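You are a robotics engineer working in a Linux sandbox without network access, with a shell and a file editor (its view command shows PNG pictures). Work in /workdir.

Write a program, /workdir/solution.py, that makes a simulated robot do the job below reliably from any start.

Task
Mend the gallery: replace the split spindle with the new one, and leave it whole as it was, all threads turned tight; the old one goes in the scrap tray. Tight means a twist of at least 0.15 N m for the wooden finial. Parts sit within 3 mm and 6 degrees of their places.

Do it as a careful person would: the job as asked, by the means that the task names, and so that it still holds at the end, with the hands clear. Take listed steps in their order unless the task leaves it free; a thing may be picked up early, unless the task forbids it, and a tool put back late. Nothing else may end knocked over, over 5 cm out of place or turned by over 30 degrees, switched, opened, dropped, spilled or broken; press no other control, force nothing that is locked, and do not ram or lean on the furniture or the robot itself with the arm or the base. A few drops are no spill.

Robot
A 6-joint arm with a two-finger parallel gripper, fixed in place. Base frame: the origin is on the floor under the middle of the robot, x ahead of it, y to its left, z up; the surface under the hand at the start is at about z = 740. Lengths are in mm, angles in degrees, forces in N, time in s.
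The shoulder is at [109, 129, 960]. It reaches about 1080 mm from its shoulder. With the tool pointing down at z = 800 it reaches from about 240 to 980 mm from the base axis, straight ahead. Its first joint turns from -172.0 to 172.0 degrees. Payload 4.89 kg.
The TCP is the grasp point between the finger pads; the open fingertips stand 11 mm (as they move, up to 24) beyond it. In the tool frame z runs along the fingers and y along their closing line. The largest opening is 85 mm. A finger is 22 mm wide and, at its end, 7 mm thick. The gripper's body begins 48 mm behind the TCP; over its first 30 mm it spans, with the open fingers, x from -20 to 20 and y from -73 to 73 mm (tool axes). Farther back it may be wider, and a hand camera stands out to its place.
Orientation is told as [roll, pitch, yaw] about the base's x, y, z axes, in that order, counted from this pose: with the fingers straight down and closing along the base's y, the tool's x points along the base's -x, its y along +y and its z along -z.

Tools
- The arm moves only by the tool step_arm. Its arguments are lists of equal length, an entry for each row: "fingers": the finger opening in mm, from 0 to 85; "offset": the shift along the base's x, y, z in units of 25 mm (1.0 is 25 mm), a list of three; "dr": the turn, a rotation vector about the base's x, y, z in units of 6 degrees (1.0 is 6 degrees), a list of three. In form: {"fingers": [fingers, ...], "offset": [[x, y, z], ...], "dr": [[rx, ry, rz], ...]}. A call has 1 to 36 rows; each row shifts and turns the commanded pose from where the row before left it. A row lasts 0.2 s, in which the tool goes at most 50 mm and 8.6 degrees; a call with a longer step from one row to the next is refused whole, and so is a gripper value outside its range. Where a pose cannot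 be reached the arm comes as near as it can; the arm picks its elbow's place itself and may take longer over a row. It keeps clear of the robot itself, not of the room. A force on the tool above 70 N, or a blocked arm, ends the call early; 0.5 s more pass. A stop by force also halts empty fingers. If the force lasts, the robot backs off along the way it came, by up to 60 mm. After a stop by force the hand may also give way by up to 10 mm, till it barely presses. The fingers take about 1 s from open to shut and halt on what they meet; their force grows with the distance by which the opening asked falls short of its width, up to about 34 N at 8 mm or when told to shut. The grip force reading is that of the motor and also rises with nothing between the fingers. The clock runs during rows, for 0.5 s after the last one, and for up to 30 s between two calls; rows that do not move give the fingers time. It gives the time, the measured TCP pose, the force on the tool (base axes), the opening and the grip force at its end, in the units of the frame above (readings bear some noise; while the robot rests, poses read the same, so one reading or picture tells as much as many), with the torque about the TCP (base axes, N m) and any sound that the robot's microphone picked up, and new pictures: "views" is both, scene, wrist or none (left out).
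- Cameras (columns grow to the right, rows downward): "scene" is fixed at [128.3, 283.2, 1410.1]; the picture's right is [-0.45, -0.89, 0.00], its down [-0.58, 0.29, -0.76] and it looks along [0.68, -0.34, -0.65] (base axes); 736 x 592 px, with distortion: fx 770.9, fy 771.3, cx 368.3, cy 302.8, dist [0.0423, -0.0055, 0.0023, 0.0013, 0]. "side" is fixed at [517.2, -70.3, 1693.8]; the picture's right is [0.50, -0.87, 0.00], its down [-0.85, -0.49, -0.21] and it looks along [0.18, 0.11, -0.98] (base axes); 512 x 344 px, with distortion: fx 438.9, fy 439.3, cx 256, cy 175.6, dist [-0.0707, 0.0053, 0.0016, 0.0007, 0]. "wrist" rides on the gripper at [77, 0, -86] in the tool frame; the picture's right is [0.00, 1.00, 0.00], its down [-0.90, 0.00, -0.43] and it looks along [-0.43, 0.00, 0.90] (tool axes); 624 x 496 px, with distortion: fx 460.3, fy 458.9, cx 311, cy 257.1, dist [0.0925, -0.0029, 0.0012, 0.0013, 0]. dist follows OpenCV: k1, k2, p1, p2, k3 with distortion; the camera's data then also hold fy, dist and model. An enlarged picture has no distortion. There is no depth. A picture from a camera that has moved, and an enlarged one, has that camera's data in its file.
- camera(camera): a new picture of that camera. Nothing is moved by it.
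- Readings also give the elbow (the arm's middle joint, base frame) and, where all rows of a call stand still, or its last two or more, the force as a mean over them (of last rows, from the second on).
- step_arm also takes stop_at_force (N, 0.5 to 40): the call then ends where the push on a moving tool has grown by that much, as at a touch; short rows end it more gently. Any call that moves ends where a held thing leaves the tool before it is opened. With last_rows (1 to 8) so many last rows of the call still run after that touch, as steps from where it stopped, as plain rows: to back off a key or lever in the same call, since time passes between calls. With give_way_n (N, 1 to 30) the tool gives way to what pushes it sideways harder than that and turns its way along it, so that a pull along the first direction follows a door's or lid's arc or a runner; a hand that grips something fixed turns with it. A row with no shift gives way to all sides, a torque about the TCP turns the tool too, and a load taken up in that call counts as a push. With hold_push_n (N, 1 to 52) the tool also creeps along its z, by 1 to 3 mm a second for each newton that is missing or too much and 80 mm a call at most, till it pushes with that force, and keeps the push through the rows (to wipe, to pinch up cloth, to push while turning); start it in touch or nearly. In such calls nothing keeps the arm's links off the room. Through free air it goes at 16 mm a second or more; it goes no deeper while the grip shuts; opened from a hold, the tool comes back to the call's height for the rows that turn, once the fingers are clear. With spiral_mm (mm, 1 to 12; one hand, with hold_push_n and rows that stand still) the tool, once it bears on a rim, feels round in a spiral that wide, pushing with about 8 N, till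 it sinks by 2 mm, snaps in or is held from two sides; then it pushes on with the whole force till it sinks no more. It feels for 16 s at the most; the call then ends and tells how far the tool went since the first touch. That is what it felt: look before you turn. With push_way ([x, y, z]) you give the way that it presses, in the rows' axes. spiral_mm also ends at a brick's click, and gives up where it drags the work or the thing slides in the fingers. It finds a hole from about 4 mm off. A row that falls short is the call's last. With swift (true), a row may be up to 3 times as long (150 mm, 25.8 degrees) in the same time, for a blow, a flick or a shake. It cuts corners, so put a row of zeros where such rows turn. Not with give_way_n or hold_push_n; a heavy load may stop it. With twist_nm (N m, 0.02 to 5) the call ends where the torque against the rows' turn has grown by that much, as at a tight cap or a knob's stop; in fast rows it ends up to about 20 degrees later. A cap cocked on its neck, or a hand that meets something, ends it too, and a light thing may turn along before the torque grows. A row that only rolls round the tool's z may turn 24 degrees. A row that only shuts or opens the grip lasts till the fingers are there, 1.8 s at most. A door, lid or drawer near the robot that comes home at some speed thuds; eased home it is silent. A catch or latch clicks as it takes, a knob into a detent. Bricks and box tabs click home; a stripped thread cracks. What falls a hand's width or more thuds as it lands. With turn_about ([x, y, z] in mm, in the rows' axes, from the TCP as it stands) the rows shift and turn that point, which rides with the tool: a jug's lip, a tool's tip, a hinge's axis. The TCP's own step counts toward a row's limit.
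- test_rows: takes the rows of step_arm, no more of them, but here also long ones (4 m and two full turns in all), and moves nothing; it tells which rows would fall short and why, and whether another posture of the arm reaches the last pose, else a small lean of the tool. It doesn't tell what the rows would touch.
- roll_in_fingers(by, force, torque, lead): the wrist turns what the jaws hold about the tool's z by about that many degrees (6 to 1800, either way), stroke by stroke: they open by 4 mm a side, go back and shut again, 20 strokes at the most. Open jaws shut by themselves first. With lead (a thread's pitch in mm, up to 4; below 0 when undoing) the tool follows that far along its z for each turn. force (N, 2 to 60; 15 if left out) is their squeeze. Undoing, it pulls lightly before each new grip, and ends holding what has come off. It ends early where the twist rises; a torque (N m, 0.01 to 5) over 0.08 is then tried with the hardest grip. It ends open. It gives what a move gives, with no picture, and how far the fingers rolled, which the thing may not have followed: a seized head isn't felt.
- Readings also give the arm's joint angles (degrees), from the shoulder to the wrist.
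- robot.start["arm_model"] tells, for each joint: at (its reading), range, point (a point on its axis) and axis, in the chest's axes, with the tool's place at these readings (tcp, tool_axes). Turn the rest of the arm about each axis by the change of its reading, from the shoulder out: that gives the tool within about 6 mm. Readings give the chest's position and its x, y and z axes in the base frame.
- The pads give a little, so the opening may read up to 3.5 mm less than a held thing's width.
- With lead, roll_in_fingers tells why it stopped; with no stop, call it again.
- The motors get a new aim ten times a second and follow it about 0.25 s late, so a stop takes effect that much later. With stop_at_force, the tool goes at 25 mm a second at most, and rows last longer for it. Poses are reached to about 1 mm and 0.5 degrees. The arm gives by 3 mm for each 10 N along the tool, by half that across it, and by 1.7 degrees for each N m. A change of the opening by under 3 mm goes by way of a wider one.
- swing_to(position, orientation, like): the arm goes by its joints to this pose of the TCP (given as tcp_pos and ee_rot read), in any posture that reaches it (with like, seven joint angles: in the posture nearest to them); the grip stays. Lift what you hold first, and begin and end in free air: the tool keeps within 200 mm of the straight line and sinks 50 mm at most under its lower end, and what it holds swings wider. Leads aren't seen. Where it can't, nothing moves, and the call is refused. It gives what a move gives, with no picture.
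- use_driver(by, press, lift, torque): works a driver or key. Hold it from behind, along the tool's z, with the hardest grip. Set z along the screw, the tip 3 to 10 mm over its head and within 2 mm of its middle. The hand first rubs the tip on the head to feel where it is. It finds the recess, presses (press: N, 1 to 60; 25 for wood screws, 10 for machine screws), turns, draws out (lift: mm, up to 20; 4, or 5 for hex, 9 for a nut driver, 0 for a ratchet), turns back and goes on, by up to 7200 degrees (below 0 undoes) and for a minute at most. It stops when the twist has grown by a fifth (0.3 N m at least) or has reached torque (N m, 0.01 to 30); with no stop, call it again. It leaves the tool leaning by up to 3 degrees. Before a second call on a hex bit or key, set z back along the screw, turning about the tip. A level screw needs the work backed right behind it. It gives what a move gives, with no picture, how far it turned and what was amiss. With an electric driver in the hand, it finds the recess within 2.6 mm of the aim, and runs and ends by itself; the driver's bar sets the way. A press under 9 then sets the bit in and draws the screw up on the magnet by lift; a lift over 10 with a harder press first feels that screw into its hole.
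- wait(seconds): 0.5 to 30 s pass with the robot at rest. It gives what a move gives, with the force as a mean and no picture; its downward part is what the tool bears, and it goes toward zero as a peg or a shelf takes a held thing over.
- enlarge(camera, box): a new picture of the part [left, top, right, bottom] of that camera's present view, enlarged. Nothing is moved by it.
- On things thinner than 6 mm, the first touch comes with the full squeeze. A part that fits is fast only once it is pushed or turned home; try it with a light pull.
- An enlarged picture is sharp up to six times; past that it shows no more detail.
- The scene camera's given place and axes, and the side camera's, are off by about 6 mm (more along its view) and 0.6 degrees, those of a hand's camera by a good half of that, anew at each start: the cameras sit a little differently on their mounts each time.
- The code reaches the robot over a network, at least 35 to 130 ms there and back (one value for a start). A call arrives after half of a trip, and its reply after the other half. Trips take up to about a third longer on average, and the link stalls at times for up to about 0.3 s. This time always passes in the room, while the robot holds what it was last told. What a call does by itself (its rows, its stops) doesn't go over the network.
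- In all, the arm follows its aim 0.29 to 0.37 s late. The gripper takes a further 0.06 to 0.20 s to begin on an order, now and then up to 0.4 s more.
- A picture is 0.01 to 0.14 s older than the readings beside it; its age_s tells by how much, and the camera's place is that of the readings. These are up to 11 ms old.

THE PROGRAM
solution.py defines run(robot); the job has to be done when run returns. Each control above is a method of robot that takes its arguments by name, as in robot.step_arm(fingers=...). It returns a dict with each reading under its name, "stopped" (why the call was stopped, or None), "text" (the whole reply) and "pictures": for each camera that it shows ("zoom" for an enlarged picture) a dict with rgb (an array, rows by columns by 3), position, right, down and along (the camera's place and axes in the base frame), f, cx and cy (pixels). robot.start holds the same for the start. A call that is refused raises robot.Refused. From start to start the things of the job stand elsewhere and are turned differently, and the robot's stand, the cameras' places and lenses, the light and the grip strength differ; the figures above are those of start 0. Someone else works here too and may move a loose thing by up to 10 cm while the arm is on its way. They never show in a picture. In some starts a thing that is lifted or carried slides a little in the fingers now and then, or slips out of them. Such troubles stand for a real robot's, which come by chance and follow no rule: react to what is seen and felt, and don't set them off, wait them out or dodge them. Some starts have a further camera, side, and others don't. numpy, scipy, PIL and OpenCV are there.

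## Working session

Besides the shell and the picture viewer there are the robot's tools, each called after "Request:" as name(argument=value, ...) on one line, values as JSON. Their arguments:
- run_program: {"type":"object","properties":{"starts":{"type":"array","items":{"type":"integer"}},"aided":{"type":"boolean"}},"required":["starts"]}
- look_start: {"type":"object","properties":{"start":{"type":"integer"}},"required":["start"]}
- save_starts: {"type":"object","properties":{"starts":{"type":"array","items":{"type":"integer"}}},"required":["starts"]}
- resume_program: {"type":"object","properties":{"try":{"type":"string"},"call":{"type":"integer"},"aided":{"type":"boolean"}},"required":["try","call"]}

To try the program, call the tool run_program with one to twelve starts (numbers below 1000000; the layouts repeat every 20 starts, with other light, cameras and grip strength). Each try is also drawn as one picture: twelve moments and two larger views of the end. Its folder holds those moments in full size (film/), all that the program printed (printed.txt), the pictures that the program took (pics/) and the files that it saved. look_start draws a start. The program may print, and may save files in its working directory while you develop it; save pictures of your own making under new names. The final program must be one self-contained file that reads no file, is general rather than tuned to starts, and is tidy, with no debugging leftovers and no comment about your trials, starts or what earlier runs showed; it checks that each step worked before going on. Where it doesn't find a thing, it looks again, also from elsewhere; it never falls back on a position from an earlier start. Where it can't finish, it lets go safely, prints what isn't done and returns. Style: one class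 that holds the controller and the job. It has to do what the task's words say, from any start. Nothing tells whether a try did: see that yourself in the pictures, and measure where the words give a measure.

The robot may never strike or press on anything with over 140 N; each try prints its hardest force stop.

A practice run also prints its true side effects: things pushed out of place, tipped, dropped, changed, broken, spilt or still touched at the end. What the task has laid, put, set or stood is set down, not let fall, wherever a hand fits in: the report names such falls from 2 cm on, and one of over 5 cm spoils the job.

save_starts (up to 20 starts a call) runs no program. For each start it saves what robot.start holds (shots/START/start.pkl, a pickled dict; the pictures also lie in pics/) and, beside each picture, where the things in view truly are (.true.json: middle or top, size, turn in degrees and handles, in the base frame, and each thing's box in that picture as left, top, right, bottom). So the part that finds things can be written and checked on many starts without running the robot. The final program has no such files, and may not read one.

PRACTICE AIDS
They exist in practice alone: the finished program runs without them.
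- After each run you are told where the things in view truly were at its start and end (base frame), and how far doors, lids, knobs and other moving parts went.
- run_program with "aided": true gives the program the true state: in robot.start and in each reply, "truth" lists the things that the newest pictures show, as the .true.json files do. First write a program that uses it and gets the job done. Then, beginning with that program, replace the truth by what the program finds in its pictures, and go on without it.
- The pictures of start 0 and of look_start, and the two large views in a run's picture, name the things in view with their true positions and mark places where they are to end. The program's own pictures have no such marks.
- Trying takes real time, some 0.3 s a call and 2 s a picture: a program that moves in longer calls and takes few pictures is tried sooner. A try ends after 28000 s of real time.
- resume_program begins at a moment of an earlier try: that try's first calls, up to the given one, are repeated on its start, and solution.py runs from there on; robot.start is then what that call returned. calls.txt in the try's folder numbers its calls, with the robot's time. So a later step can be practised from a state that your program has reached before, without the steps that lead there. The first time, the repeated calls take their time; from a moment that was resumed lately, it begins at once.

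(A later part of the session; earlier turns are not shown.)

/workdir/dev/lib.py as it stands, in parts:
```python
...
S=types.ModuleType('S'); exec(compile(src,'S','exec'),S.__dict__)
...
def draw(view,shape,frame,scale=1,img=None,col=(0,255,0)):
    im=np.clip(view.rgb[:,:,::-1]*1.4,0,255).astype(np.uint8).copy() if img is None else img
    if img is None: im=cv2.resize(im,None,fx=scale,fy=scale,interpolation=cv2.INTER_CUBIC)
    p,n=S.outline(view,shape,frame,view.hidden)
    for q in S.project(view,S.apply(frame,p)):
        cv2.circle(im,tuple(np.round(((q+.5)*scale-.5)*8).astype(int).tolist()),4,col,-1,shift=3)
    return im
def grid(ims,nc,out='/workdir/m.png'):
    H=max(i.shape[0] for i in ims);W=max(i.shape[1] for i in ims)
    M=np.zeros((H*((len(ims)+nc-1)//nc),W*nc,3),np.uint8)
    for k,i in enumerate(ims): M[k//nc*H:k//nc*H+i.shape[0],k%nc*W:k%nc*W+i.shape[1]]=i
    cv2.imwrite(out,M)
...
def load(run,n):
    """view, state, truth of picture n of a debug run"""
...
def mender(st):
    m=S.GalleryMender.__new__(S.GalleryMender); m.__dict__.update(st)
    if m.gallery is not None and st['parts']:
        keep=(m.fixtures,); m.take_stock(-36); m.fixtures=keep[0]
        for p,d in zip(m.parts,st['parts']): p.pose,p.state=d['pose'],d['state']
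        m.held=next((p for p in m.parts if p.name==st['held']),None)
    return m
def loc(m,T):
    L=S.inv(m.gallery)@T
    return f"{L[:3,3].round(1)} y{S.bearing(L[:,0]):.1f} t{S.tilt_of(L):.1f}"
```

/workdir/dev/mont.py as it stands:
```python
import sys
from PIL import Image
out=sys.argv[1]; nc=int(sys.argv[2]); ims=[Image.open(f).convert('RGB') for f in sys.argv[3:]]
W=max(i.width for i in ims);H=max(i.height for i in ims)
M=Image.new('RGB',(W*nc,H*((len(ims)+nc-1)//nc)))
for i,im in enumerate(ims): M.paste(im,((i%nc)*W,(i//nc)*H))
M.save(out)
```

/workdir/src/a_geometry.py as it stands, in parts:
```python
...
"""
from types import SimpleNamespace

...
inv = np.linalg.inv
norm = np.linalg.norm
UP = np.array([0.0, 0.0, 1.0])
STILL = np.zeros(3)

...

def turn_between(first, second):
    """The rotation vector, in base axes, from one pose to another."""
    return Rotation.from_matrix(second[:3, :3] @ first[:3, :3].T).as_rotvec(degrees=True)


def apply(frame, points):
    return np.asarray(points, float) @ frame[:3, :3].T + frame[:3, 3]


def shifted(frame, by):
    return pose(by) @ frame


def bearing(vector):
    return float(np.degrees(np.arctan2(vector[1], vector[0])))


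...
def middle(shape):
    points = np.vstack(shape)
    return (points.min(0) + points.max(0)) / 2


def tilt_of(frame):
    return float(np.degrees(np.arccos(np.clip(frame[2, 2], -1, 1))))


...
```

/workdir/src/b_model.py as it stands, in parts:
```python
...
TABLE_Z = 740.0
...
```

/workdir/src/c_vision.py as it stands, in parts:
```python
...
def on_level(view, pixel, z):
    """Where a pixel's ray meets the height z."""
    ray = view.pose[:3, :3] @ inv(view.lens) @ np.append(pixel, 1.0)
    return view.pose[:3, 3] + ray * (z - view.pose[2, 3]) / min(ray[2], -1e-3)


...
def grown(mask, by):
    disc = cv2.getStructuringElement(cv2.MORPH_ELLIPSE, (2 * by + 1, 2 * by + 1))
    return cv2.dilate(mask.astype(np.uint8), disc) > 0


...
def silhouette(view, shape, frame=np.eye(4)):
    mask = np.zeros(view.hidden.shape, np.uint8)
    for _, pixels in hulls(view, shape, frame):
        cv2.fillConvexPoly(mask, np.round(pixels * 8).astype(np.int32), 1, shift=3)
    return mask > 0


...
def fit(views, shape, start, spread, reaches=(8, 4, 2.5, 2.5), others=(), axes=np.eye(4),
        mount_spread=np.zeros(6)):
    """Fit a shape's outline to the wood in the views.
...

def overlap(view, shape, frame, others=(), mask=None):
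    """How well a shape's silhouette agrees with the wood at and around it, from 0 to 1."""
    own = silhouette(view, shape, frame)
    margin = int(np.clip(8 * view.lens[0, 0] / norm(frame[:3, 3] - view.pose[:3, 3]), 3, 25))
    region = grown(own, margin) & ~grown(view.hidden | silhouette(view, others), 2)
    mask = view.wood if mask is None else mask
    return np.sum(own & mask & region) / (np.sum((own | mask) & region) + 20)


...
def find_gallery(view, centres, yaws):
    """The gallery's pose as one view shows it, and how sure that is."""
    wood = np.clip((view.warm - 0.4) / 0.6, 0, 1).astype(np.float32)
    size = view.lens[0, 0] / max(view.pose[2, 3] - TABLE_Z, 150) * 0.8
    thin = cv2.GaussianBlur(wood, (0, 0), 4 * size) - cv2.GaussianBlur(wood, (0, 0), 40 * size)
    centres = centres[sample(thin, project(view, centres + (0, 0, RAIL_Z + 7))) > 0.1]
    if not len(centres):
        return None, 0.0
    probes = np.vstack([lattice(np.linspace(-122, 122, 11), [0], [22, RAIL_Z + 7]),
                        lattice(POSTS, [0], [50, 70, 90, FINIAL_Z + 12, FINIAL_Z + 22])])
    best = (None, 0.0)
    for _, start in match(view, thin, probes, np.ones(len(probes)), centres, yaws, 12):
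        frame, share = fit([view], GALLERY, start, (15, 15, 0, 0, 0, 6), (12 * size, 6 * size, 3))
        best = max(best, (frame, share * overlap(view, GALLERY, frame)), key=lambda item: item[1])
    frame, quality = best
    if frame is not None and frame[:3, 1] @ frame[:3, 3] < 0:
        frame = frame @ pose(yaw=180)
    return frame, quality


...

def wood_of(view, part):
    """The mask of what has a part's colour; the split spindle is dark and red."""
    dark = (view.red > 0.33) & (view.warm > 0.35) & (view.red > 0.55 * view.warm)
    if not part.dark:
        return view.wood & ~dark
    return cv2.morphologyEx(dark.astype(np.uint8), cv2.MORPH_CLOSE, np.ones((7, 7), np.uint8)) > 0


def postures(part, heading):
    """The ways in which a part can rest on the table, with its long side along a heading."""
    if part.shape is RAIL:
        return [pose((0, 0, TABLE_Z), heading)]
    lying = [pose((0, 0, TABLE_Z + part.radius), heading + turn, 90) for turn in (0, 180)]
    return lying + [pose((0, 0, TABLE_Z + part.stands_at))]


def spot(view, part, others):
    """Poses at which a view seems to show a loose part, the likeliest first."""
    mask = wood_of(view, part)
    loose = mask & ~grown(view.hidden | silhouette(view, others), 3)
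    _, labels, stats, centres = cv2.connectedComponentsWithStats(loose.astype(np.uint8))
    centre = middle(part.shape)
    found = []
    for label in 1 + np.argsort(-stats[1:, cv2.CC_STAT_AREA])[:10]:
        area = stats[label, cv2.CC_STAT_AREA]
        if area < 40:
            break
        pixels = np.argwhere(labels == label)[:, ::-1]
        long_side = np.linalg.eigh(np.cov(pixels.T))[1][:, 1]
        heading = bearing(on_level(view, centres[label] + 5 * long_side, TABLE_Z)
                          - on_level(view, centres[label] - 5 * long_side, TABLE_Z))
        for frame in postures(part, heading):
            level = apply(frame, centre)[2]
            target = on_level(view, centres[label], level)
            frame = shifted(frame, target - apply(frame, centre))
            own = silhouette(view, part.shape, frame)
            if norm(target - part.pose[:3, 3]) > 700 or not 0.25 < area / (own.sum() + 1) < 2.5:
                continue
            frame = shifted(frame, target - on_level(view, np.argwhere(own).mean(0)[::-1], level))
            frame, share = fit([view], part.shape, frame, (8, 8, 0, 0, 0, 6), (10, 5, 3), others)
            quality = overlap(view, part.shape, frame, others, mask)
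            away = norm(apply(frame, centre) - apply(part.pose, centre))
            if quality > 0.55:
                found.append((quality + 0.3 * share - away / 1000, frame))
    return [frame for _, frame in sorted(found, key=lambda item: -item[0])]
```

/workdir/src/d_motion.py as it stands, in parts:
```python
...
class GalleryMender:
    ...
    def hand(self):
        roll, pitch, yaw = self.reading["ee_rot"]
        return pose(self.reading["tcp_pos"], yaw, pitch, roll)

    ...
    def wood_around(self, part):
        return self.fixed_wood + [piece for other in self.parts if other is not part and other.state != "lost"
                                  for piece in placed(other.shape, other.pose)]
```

```bash
cd /workdir && python - <<'EOF'
import re
s=open('src/c_vision.py').read()
old=s[s.index('def wood_of(view, part):'):s.index('def postures(')]
new='''def view_for(part, view):
    """The view in which only a part's own colour counts as wood; the split spindle is dark red."""
    if not part.dark:
        return view
    tint = cv2.morphologyEx(view.red - 0.2 * view.warm, cv2.MORPH_CLOSE, np.ones((7, 7), np.uint8))
    return SimpleNamespace(**{**vars(view), "warm": 3.5 * tint, "chroma": 100 * tint, "wood": tint > 0.16})


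'''
s=s.replace(old,new)
s=s.replace('def overlap(view, shape, frame, others=(), mask=None):','def overlap(view, shape, frame, others=()):')
s=s.replace('''    mask = view.wood if mask is None else mask
    return np.sum(own & mask & region) / (np.sum((own | mask) & region) + 20)''','''    return np.sum(own & view.wood & region) / (np.sum((own | view.wood) & region) + 20)''')
old=s[s.index('def spot('):]
new='''def spot(view, part, others):
    """Poses at which a view seems to show a loose part, each after its quality, the best first."""
    loose = view.wood & ~grown(view.hidden | silhouette(view, others), 3)
    _, labels, stats, centres = cv2.connectedComponentsWithStats(loose.astype(np.uint8))
    centre = middle(part.shape)
    found = []
    for label in 1 + np.argsort(-stats[1:, cv2.CC_STAT_AREA])[:14]:
        area = stats[label, cv2.CC_STAT_AREA]
        if area < 40:
            break
        pixels = np.argwhere(labels == label)[:, ::-1]
        long_side = np.linalg.eigh(np.cov(pixels.T))[1][:, 1]
        heading = bearing(on_level(view, centres[label] + 5 * long_side, TABLE_Z)
                          - on_level(view, centres[label] - 5 * long_side, TABLE_Z))
        options = []
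        for frame in postures(part, heading):
            level = apply(frame, centre)[2]
            target = on_level(view, centres[label], level)
            frame = shifted(frame, target - apply(frame, centre))
            own = silhouette(view, part.shape, frame)
            if norm(target) > 1500 or not own.any() or not 0.25 < area / own.sum() < 2.5:
                continue
            frame = shifted(frame, target - on_level(view, np.argwhere(own).mean(0)[::-1], level))
            frame, share = fit([view], part.shape, frame, (8, 8, 0, 0, 0, 6), (10, 5, 3), others)
            options.append((0.7 * overlap(view, part.shape, frame, others) + 0.3 * share, frame))
        if options:
            found.append(max(options, key=first))
    return sorted((item for item in found if item[0] > 0.5), key=first, reverse=True)
'''
s=s.replace(old,new)
s=s.replace('key=lambda item: item[1])','key=second)')
open('src/c_vision.py','w').write(s)
s=open('src/a_geometry.py').read()
s=s.replace('from types import','from operator import itemgetter\nfrom types import')
s=s.replace('norm = np.linalg.norm\n','norm = np.linalg.norm\nfirst, second = itemgetter(0), itemgetter(1)\n')
s=s.replace('''def turn_between(first, second):''','''def turn_between(start, end):''').replace('second[:3, :3] @ first[:3, :3].T','end[:3, :3] @ start[:3, :3].T')
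open('src/a_geometry.py','w').write(s)
EOF
cat > dev/t7.py <<'EOF'
from lib import *
# split spindle in the tray
vs=[load('015_start9',n) for n in (189,191,194)]
m=mender(vs[0][1]); part=m.old; others=m.wood_around(part)
V=[S.view_for(part,v[0]) for v in vs]
for v in V: print([(round(q,2),loc(m,f)) for q,f in S.spot(v,part,others)])
for st in (part.pose,S.spot(V[1],part,others)[0][1]):
    f,sh=S.fit(V[:2],part.shape,st,(8,)*6,(10,6,3,2.5),others); print(loc(m,f),S.apply(f,(0,0,46)),sh,[S.overlap(v,part.shape,f,others) for v in V])
# spare in survey views
for run in ('015_start0','015_start6','015_start9','015_start16'):
    fs=sorted(int(f[-7:-4]) for f in glob.glob(f'/workdir/runs/{run}/v*.pkl'))
    m=mender(load(run,fs[9])[1]); m.new.state='lost'
    for n in fs[:9]:
        v,st,tr=load(run,n)
        if v.cam=='wrist': v.pose=v.hand@m.mount
        print(run,n,v.cam,[(round(q,2),loc(m,f)) for q,f in S.spot(v,m.new,m.wood_around(m.new))][:3])
EOF
python dev/t7.py
```

```text
[(np.float64(0.93), '[  45.4 -106.3    6.8] y-167.6 t90.0')]
[(np.float64(0.9), '[  43.7 -106.8    6.8] y-170.7 t90.0')]
[(np.float64(0.91), '[  44.4 -107.     6.8] y-164.8 t90.0')]
[  44.5 -107.3    9.5] y-82.4 t90.0 [419.28 489.85 749.78] 0.9686274509803922 [np.float64(0.8832505322924059), np.float64(0.8560228082679971), np.float64(0.8552631578947368)]
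[  44.6 -107.5   10.2] y-6.4 t91.6 [419.3  490.02 749.17] 0.9645669291338582 [np.float64(0.8826241134751773), np.float64(0.8627873563218391), np.float64(0.856651376146789)]
015_start0 3 scene [(np.float64(0.85), '[-158.5 -118.8    7.3] y45.4 t0.0'), (np.float64(0.78), '[320.5 139.8   6.3] y-174.2 t90.0'), (np.float64(0.73), '[ 95.3 218.9   6.3] y1.4 t90.0')]
015_start0 4 side [(np.float64(0.8), '[265.4 123.6   6.3] y171.4 t90.0'), (np.float64(0.74), '[ 42.8 194.4   6.3] y-26.1 t90.0'), (np.float64(0.7), '[ -5.8 332.1   6.3] y168.0 t90.0')]
015_start0 5 wrist [(np.float64(0.85), '[-159.9 -119.7    7.3] y45.3 t0.0'), (np.float64(0.73), '[286.4 155.8   6.3] y175.4 t90.0')]
015_start0 7 wrist [(np.float64(0.85), '[-160.3 -119.8    7.3] y44.4 t0.0'), (np.float64(0.66), '[120.4 161.9   6.3] y136.9 t90.0'), (np.float64(0.62), '[ 64.1 267.8   6.3] y-44.6 t90.0')]
015_start0 9 wrist [(np.float64(0.74), '[321.6 116.6   6.3] y173.9 t90.0')]
015_start0 11 wrist [(np.float64(0.69), '[-55.5 600.8   6.3] y89.8 t90.0'), (np.float64(0.65), '[312.1 216.1   6.3] y172.7 t90.0')]
015_start0 13 wrist []
015_start0 15 wrist [(np.float64(0.64), '[-149.6 -112.     6.3] y-157.4 t90.0')]
015_start0 18 wrist [(np.float64(0.71), '[246.9 148.8   6.3] y108.4 t90.0'), (np.float64(0.69), '[ 35.2 206.3   6.3] y-43.7 t90.0'), (np.float64(0.62), '[ 18.2 256.6   6.3] y-43.7 t90.0')]
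015_start6 3 scene [(np.float64(0.75), '[-75.9 -19.3   6.7] y0.8 t90.0'), (np.float64(0.74), '[304.1 296.    6.7] y-162.6 t90.0'), (np.float64(0.7), '[-167.5 -130.2    7.7] y0.1 t0.0')]
015_start6 4 side [(np.float64(0.78), '[291.2 300.6   6.7] y18.6 t90.0'), (np.float64(0.78), '[-162.2 -118.5    7.7] y0.1 t0.0'), (np.float64(0.76), '[149.6 275.    6.7] y-14.1 t90.0')]
015_start6 5 wrist [(np.float64(0.88), '[-159.7 -120.7    7.7] y0.1 t0.0')]
015_start6 7 wrist [(np.float64(0.84), '[-159.4 -120.1    7.7] y0.2 t0.0'), (np.float64(0.6), '[143.8 322.8   6.7] y-13.8 t90.0'), (np.float64(0.6), '[132.6 270.7   6.7] y-27.7 t90.0')]
015_start6 9 wrist [(np.float64(0.63), '[235.2 226.8   6.7] y177.6 t90.0')]
015_start6 11 wrist [(np.float64(0.68), '[177.9 340.8   6.7] y-24.1 t90.0')]
015_start6 13 wrist [(np.float64(0.71), '[-245.9  -23.3    6.7] y-19.5 t90.0'), (np.float64(0.7), '[209.5 377.2   6.7] y-91.5 t90.0')]
015_start6 15 wrist [(np.float64(0.76), '[-160.9 -120.5    7.7] y0.1 t0.0')]
015_start6 18 wrist []
015_start9 3 scene [(np.float64(0.8), '[253.4 304.9   6.8] y-179.2 t90.0'), (np.float64(0.73), '[-148.  -125.9    7.8] y0.1 t0.0'), (np.float64(0.73), '[ 29.4 310.3   6.8] y-14.7 t90.0')]
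015_start9 4 side [(np.float64(0.77), '[184.1 304.8   6.8] y0.0 t90.0'), (np.float64(0.65), '[-44.3 450.1   6.8] y154.1 t90.0'), (np.float64(0.64), '[131.7 281.1   6.8] y170.5 t90.0')]
015_start9 5 wrist [(np.float64(0.86), '[-160.2 -119.8    7.8] y0.5 t0.0')]
015_start9 7 wrist [(np.float64(0.85), '[-159.7 -120.1    7.8] y-0.1 t0.0'), (np.float64(0.69), '[ 59.9 335.7   6.8] y-22.7 t90.0'), (np.float64(0.6), '[266.1 326.6   6.8] y178.8 t90.0')]
015_start9 9 wrist []
015_start9 11 wrist [(np.float64(0.68), '[331.7 431.8   6.8] y-179.0 t90.0')]
015_start9 13 wrist [(np.float64(0.7), '[358.4 428.5   6.8] y177.7 t90.0')]
015_start9 15 wrist [(np.float64(0.83), '[-160.  -120.3    7.8] y-0.2 t0.0')]
015_start9 18 wrist []
015_start16 3 scene [(np.float64(0.76), '[-174.3 -111.2    7.2] y90.1 t0.0'), (np.float64(0.73), '[-243.8  491.4    6.2] y-18.3 t90.0'), (np.float64(0.72), '[165.1 215.9   6.2] y0.1 t90.0')]
015_start16 4 side [(np.float64(0.75), '[212.3 193.6   6.2] y-7.6 t90.0'), (np.float64(0.7), '[-165.7 -115.9    7.2] y90.1 t0.0'), (np.float64(0.69), '[ 73.  220.7   6.2] y-50.9 t90.0')]
015_start16 5 wrist []
015_start16 7 wrist [(np.float64(0.85), '[-160.3 -119.8    7.2] y90.4 t0.0'), (np.float64(0.69), '[169.5 183.5   6.2] y117.3 t90.0'), (np.float64(0.65), '[108.2 289.9   6.2] y-55.3 t90.0')]
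015_start16 9 wrist [(np.float64(0.61), '[292.9 179.5   6.2] y42.3 t90.0')]
015_start16 11 wrist [(np.float64(0.63), '[275.8 288.6   6.2] y-17.5 t90.0')]
015_start16 13 wrist []
015_start16 15 wrist [(np.float64(0.61), '[-150.4 -114.     6.2] y-151.8 t90.0')]
015_start16 18 wrist [(np.float64(0.72), '[206.2 213.    6.2] y-18.5 t90.0'), (np.float64(0.67), '[137.8 191.9   6.2] y148.4 t90.0'), (np.float64(0.59), '[ 58.  283.6   6.2] y-21.0 t90.0')]
```

```bash
cd /workdir && cat > dev/t8.py <<'EOF'
from lib import *
ims=[]
for run in ('015_start9','015_start16'):
    for n in sorted(int(f[-7:-4]) for f in glob.glob(f'/workdir/runs/{run}/v*.pkl')):
        v,st,tr=load(run,n)
        if not st['held'] or v.cam!='wrist': continue
        m=mender(st); p=m.held; v=S.view_for(p,v)
        spread=(0,1,6,0,4,0) if p.shape is S.RAIL else (1,1,6,0,3,0)
        f,sh=S.fit([v],p.shape,p.pose,spread,(16,8,4,3),m.wood_around(p),v.hand)
        c=S.apply(p.pose,S.middle(p.shape)); T=[t for t in tr if 'centre' in t and np.linalg.norm(np.array(t['centre'])-c)<20]
        print(run,n,p.name,'fit',(S.apply(f,S.middle(p.shape))-c)@v.hand[:3,:3],round(S.tilt_of(f),1),round(sh,2),'truth',[((np.array(t['centre'])-c)@v.hand[:3,:3],t['tilt']) for t in T])
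        if len(ims)<6 or n>230: ims.append(draw(v,p.shape,f))
grid(ims[:9],3)
EOF
python dev/t8.py
```

```text
015_start9 90 left finial fit [-0.17  0.04 -0.17] 1.0 0.73 truth [(array([-0.35,  0.2 , -1.35]), 0)]
015_start9 150 right finial fit [-0.3   0.05 -1.3 ] 1.4 0.87 truth [(array([-1.2 , -0.08, -1.75]), 0)]
015_start9 165 hand rail fit [-0.    0.12  0.1 ] 1.0 0.98 truth [(array([-0.39,  0.5 ,  0.06]), 0)]
015_start9 180 split spindle fit [ 0.13  0.36 -0.72] 42.5 0.81 truth [(array([-0.08,  0.23, -0.29]), 45)]
015_start16 82 left finial fit [-0.04  0.04 -0.68] 0.6 0.82 truth [(array([-0.38,  0.4 , -2.15]), 0)]
015_start16 139 right finial fit [ 0.02  0.13 -2.26] 0.9 0.84 truth [(array([-0.9 , -0.21, -2.35]), 0)]
015_start16 154 hand rail fit [ 0.   -0.04 -0.12] 0.8 1.0 truth [(array([ 0.09, -0.24, -0.72]), 1)]
015_start16 160 hand rail fit [0.   0.   0.94] 5.6 0.96 truth [(array([ 0.22,  0.16, -0.51]), 5)]
015_start16 163 hand rail fit [-0.    0.    0.85] 5.6 0.98 truth [(array([ 0.12,  0.46, -1.01]), 5)]
015_start16 166 hand rail fit [0.   0.01 0.99] 5.4 1.0 truth [(array([ 0.42, -0.1 , -0.61]), 5)]
015_start16 168 hand rail fit [0.   0.   0.81] 5.6 0.97 truth [(array([ 0.72, -0.5 , -0.21]), 5)]
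015_start16 170 hand rail fit [0.   0.   1.09] 5.4 1.0 truth [(array([-0.18, -0.  , -0.81]), 5)]
015_start16 172 hand rail fit [0.   0.02 0.84] 5.5 0.93 truth [(array([-0.08, -0.5 , -0.41]), 5)]
015_start16 174 hand rail fit [0.   0.03 0.85] 5.5 0.89 truth [(array([ 0.09, -0.3 , -0.61]), 5)]
015_start16 176 hand rail fit [0.   0.03 0.86] 5.4 0.92 truth [(array([-0.11, -0.3 , -0.11]), 5)]
015_start16 178 hand rail fit [0.   0.03 0.89] 5.4 1.0 truth [(array([ 0.09,  0.1 , -0.11]), 5)]
015_start16 180 hand rail fit [-0.    0.02  0.83] 5.5 0.97 truth [(array([-0.01, -0.2 , -0.91]), 5)]
015_start16 182 hand rail fit [-0.    0.06 -1.76] 5.4 1.0 truth [(array([ 0.29, -0.54, -3.31]), 5)]
015_start16 184 hand rail fit [ 0.    0.07 -1.85] 5.5 0.95 truth [(array([ 0.09, -0.3 , -3.51]), 5)]
015_start16 186 hand rail fit [ 0.    0.07 -1.69] 5.2 1.0 truth [(array([-0.08,  0.37, -3.51]), 5)]
015_start16 188 hand rail fit [ 0.    0.07 -1.69] 5.6 1.0 truth [(array([ 0.35, -0.3 , -3.52]), 5)]
015_start16 192 hand rail fit [-0.    0.14 -2.94] 5.2 0.97 truth [(array([ 0.17,  0.46, -4.61]), 5)]
015_start16 198 hand rail fit [-0.    0.11 -4.46] 5.1 0.97 truth [(array([ 0.6 ,  0.36, -5.92]), 5)]
015_start16 201 hand rail fit [ 0.    0.11 -4.53] 5.0 0.96 truth [(array([ 0.8 , -0.24, -5.51]), 5)]
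015_start16 204 hand rail fit [ 0.    0.12 -4.73] 5.1 1.0 truth [(array([ 0.02,  0.54, -5.91]), 5)]
015_start16 206 hand rail fit [ 0.    0.11 -4.47] 5.3 0.96 truth [(array([ 0.62, -0.26, -6.12]), 5)]
015_start16 208 hand rail fit [ 0.    0.1  -4.71] 5.1 1.0 truth [(array([ 0.62, -0.26, -5.82]), 5)]
015_start16 210 hand rail fit [ 0.    0.11 -4.65] 5.1 0.95 truth [(array([ 0.52,  0.04, -6.41]), 5)]
015_start16 212 hand rail fit [ 0.   0.1 -7. ] 5.3 0.92 truth [(array([ 0.02,  0.34, -8.61]), 5)]
015_start16 214 hand rail fit [ 0.    0.12 -6.88] 5.4 0.95 truth [(array([ 0.72,  0.14, -8.31]), 5)]
015_start16 216 hand rail fit [ 0.    0.12 -7.1 ] 5.3 1.0 truth [(array([ 0.42,  0.2 , -9.11]), 5)]
015_start16 218 hand rail fit [-0.    0.11 -6.81] 5.6 0.95 truth [(array([ 0.27,  0.04, -8.81]), 6)]
015_start16 220 hand rail fit [ 0.    0.11 -7.19] 5.3 1.0 truth [(array([ 0.17, -0.36, -8.81]), 6)]
015_start16 222 hand rail fit [ 0.    0.12 -6.88] 5.4 0.95 truth [(array([ 0.62, -0.16, -8.41]), 6)]
015_start16 224 hand rail fit [ 0.    0.11 -7.15] 5.1 1.0 truth [(array([ 0.32,  0.2 , -8.41]), 5)]
015_start16 226 hand rail fit [ 0.    0.11 -7.09] 5.3 1.0 truth [(array([-0.13,  0.25, -8.81]), 6)]
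015_start16 230 hand rail fit [ 0.    0.18 -6.84] 5.2 0.98 truth [(array([ 0.54,  0.67, -9.52]), 5)]
015_start16 236 hand rail fit [ 0.    0.1  -8.66] 6.2 0.97 truth [(array([  0.12,  -0.05, -10.61]), 6)]
015_start16 239 hand rail fit [-0.    0.11 -8.7 ] 6.2 0.97 truth [(array([  0.22,  -0.35, -11.01]), 6)]
015_start16 242 hand rail fit [ -0.     0.06 -10.91] 6.4 1.0 truth [(array([  0.52,  -0.36, -14.21]), 6)]
015_start16 263 hand rail fit [ 0.    0.26 -1.77] 3.1 0.74 truth [(array([ 0.46,  0.48, -1.94]), 180)]
015_start16 277 split spindle fit [ 0.32 -0.06 -0.85] 45.0 0.86 truth [(array([-0.72,  0.11, -0.63]), 45)]
```

```bash
cd /workdir && cut -c1-230 runs/015_start16/printed.txt | grep -v "roll \|comes_free" | sed -n 71,90p; ls runs/015_start16/v2[4-6]*.png | tr '\n' ' '; python dev/mont.py m.png 3 $(ls runs/015_start16/v2[4-6]*.png | sed -n '1,6p')
```

```text
take off the hand rail: the hand rail slipped from the fingers
      fit share=0.99 moved=[-2.2  0.3  4.3] turn=[ 4.9 -0.9  0. ]
      fit share=0.99 moved=[-3.8 -0.4  4.3] turn=[ 4.8 -0.8  0. ]
      fit share=0.87 moved=[ 0.6 -0.9 -1.9] turn=[0. 0. 0.]
 measure['hand rail', '', ''] t=421.8 call=253 hand=[ 297.3 -111.9  201.1] y89.7 t0.1 o=84.6 F=[-0.5 -0.3 -1.1] r=True pose=[ 250.1 -112.5    1.7] y80.8 t0.0 loose cpu=0.3
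locate['hand rail'] t=421.8 call=253 hand=[ 297.3 -111.9  201.1] y89.7 t0.1 o=84.6 F=[-0.5 -0.3 -1.1] r= pose=[ 250.1 -112.5    1.7] y80.8 t0.0 loose cpu=0.4
pick['hand rail'] t=433.0 call=260 hand=[255.5 -82.7  50.5] y81.0 t0.1 o=25.9 F=[ 0.   0.1 -0.2] r= pose=[ 251.  -111.7   26.4] y81.0 t0.1 held cpu=0.1
      held truth gallery hand rail [ 0.5  0.5 -1.9] 180 0
 touch[24, 3] t=442.3 call=265 hand=[ -42.8 -119.1   25.7] y-19.9 t0.0 o=25.9 F=[ 1.   0.3 -0.3] r=True  cpu=0.0
 let_go[] t=445.3 call=267 hand=[ -42.  -119.1   70. ] y-19.9 t0.1 o=39.4 F=[-0.8 -0.5 -0.2] r=  cpu=0.0
park['hand rail'] t=445.3 call=267 hand=[ -42.  -119.1   70. ] y-19.9 t0.1 o=39.4 F=[-0.8 -0.5 -0.2] r=  cpu=0.3
 pick['split spindle'] t=457.2 call=274 hand=[-49.9   0.4 117.9] y-0.3 t45.2 o=12.9 F=[ 0.8  0.  -0.8] r= pose=[-35.8   0.5  34.7] y-0.2 t0.2 held cpu=0.3
      held truth split spindle [-0.7  0.1 -0.6] 45 45
 find_tray[] t=463.2 call=277 hand=[138.3 -91.6 258.9] y89.8 t0.1 o=12.9 F=[-0.3 -0.3 -0.4] r= [140. -96.   0.] y93.1 t0.0 cpu=0.5
 touch[40, 3] t=474.0 call=281 hand=[106.9 -97.2  40.8] y-177.1 t30.0 o=12.9 F=[-0.5  0.1 -0.1] r=True  cpu=0.0
 let_go[] t=476.9 call=283 hand=[106.  -96.9  86. ] y-177.1 t29.9 o=26.1 F=[ 0.3 -0.4 -0.2] r=  cpu=0.0
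      fit share=0.39 moved=[ 5.1  0.9 -3.3] turn=[-2.4 -1.9  3.5]
  measure['split spindle', '', ''] t=483.6 call=288 hand=[182.7 -94.1 199.1] y90.1 t0.1 o=85.1 F=[ 0.2  0.6 -0.4] r=False pose=[183.5 -93.1   5.9] y-177.7 t75.0 loose cpu=0.4
 !locate['split spindle'] t=500.0 call=303 hand=[-162.3   11.1  288.5] y90.1 t0.2 o=85.1 F=[-0.3  0.2  0. ] RuntimeError('the split spindle is not to be seen')
!scrap['split spindle'] t=500.0 call=303 hand=[-162.3   11.1  288.5] y90.1 t0.2 o=85.1 F=[-0.3  0.2  0. ] RuntimeError('the split spindle is not to be seen')
runs/015_start16/v240.png runs/015_start16/v242.png runs/015_start16/v248.png runs/015_start16/v251.png runs/015_start16/v253.png runs/015_start16/v263.png 
```

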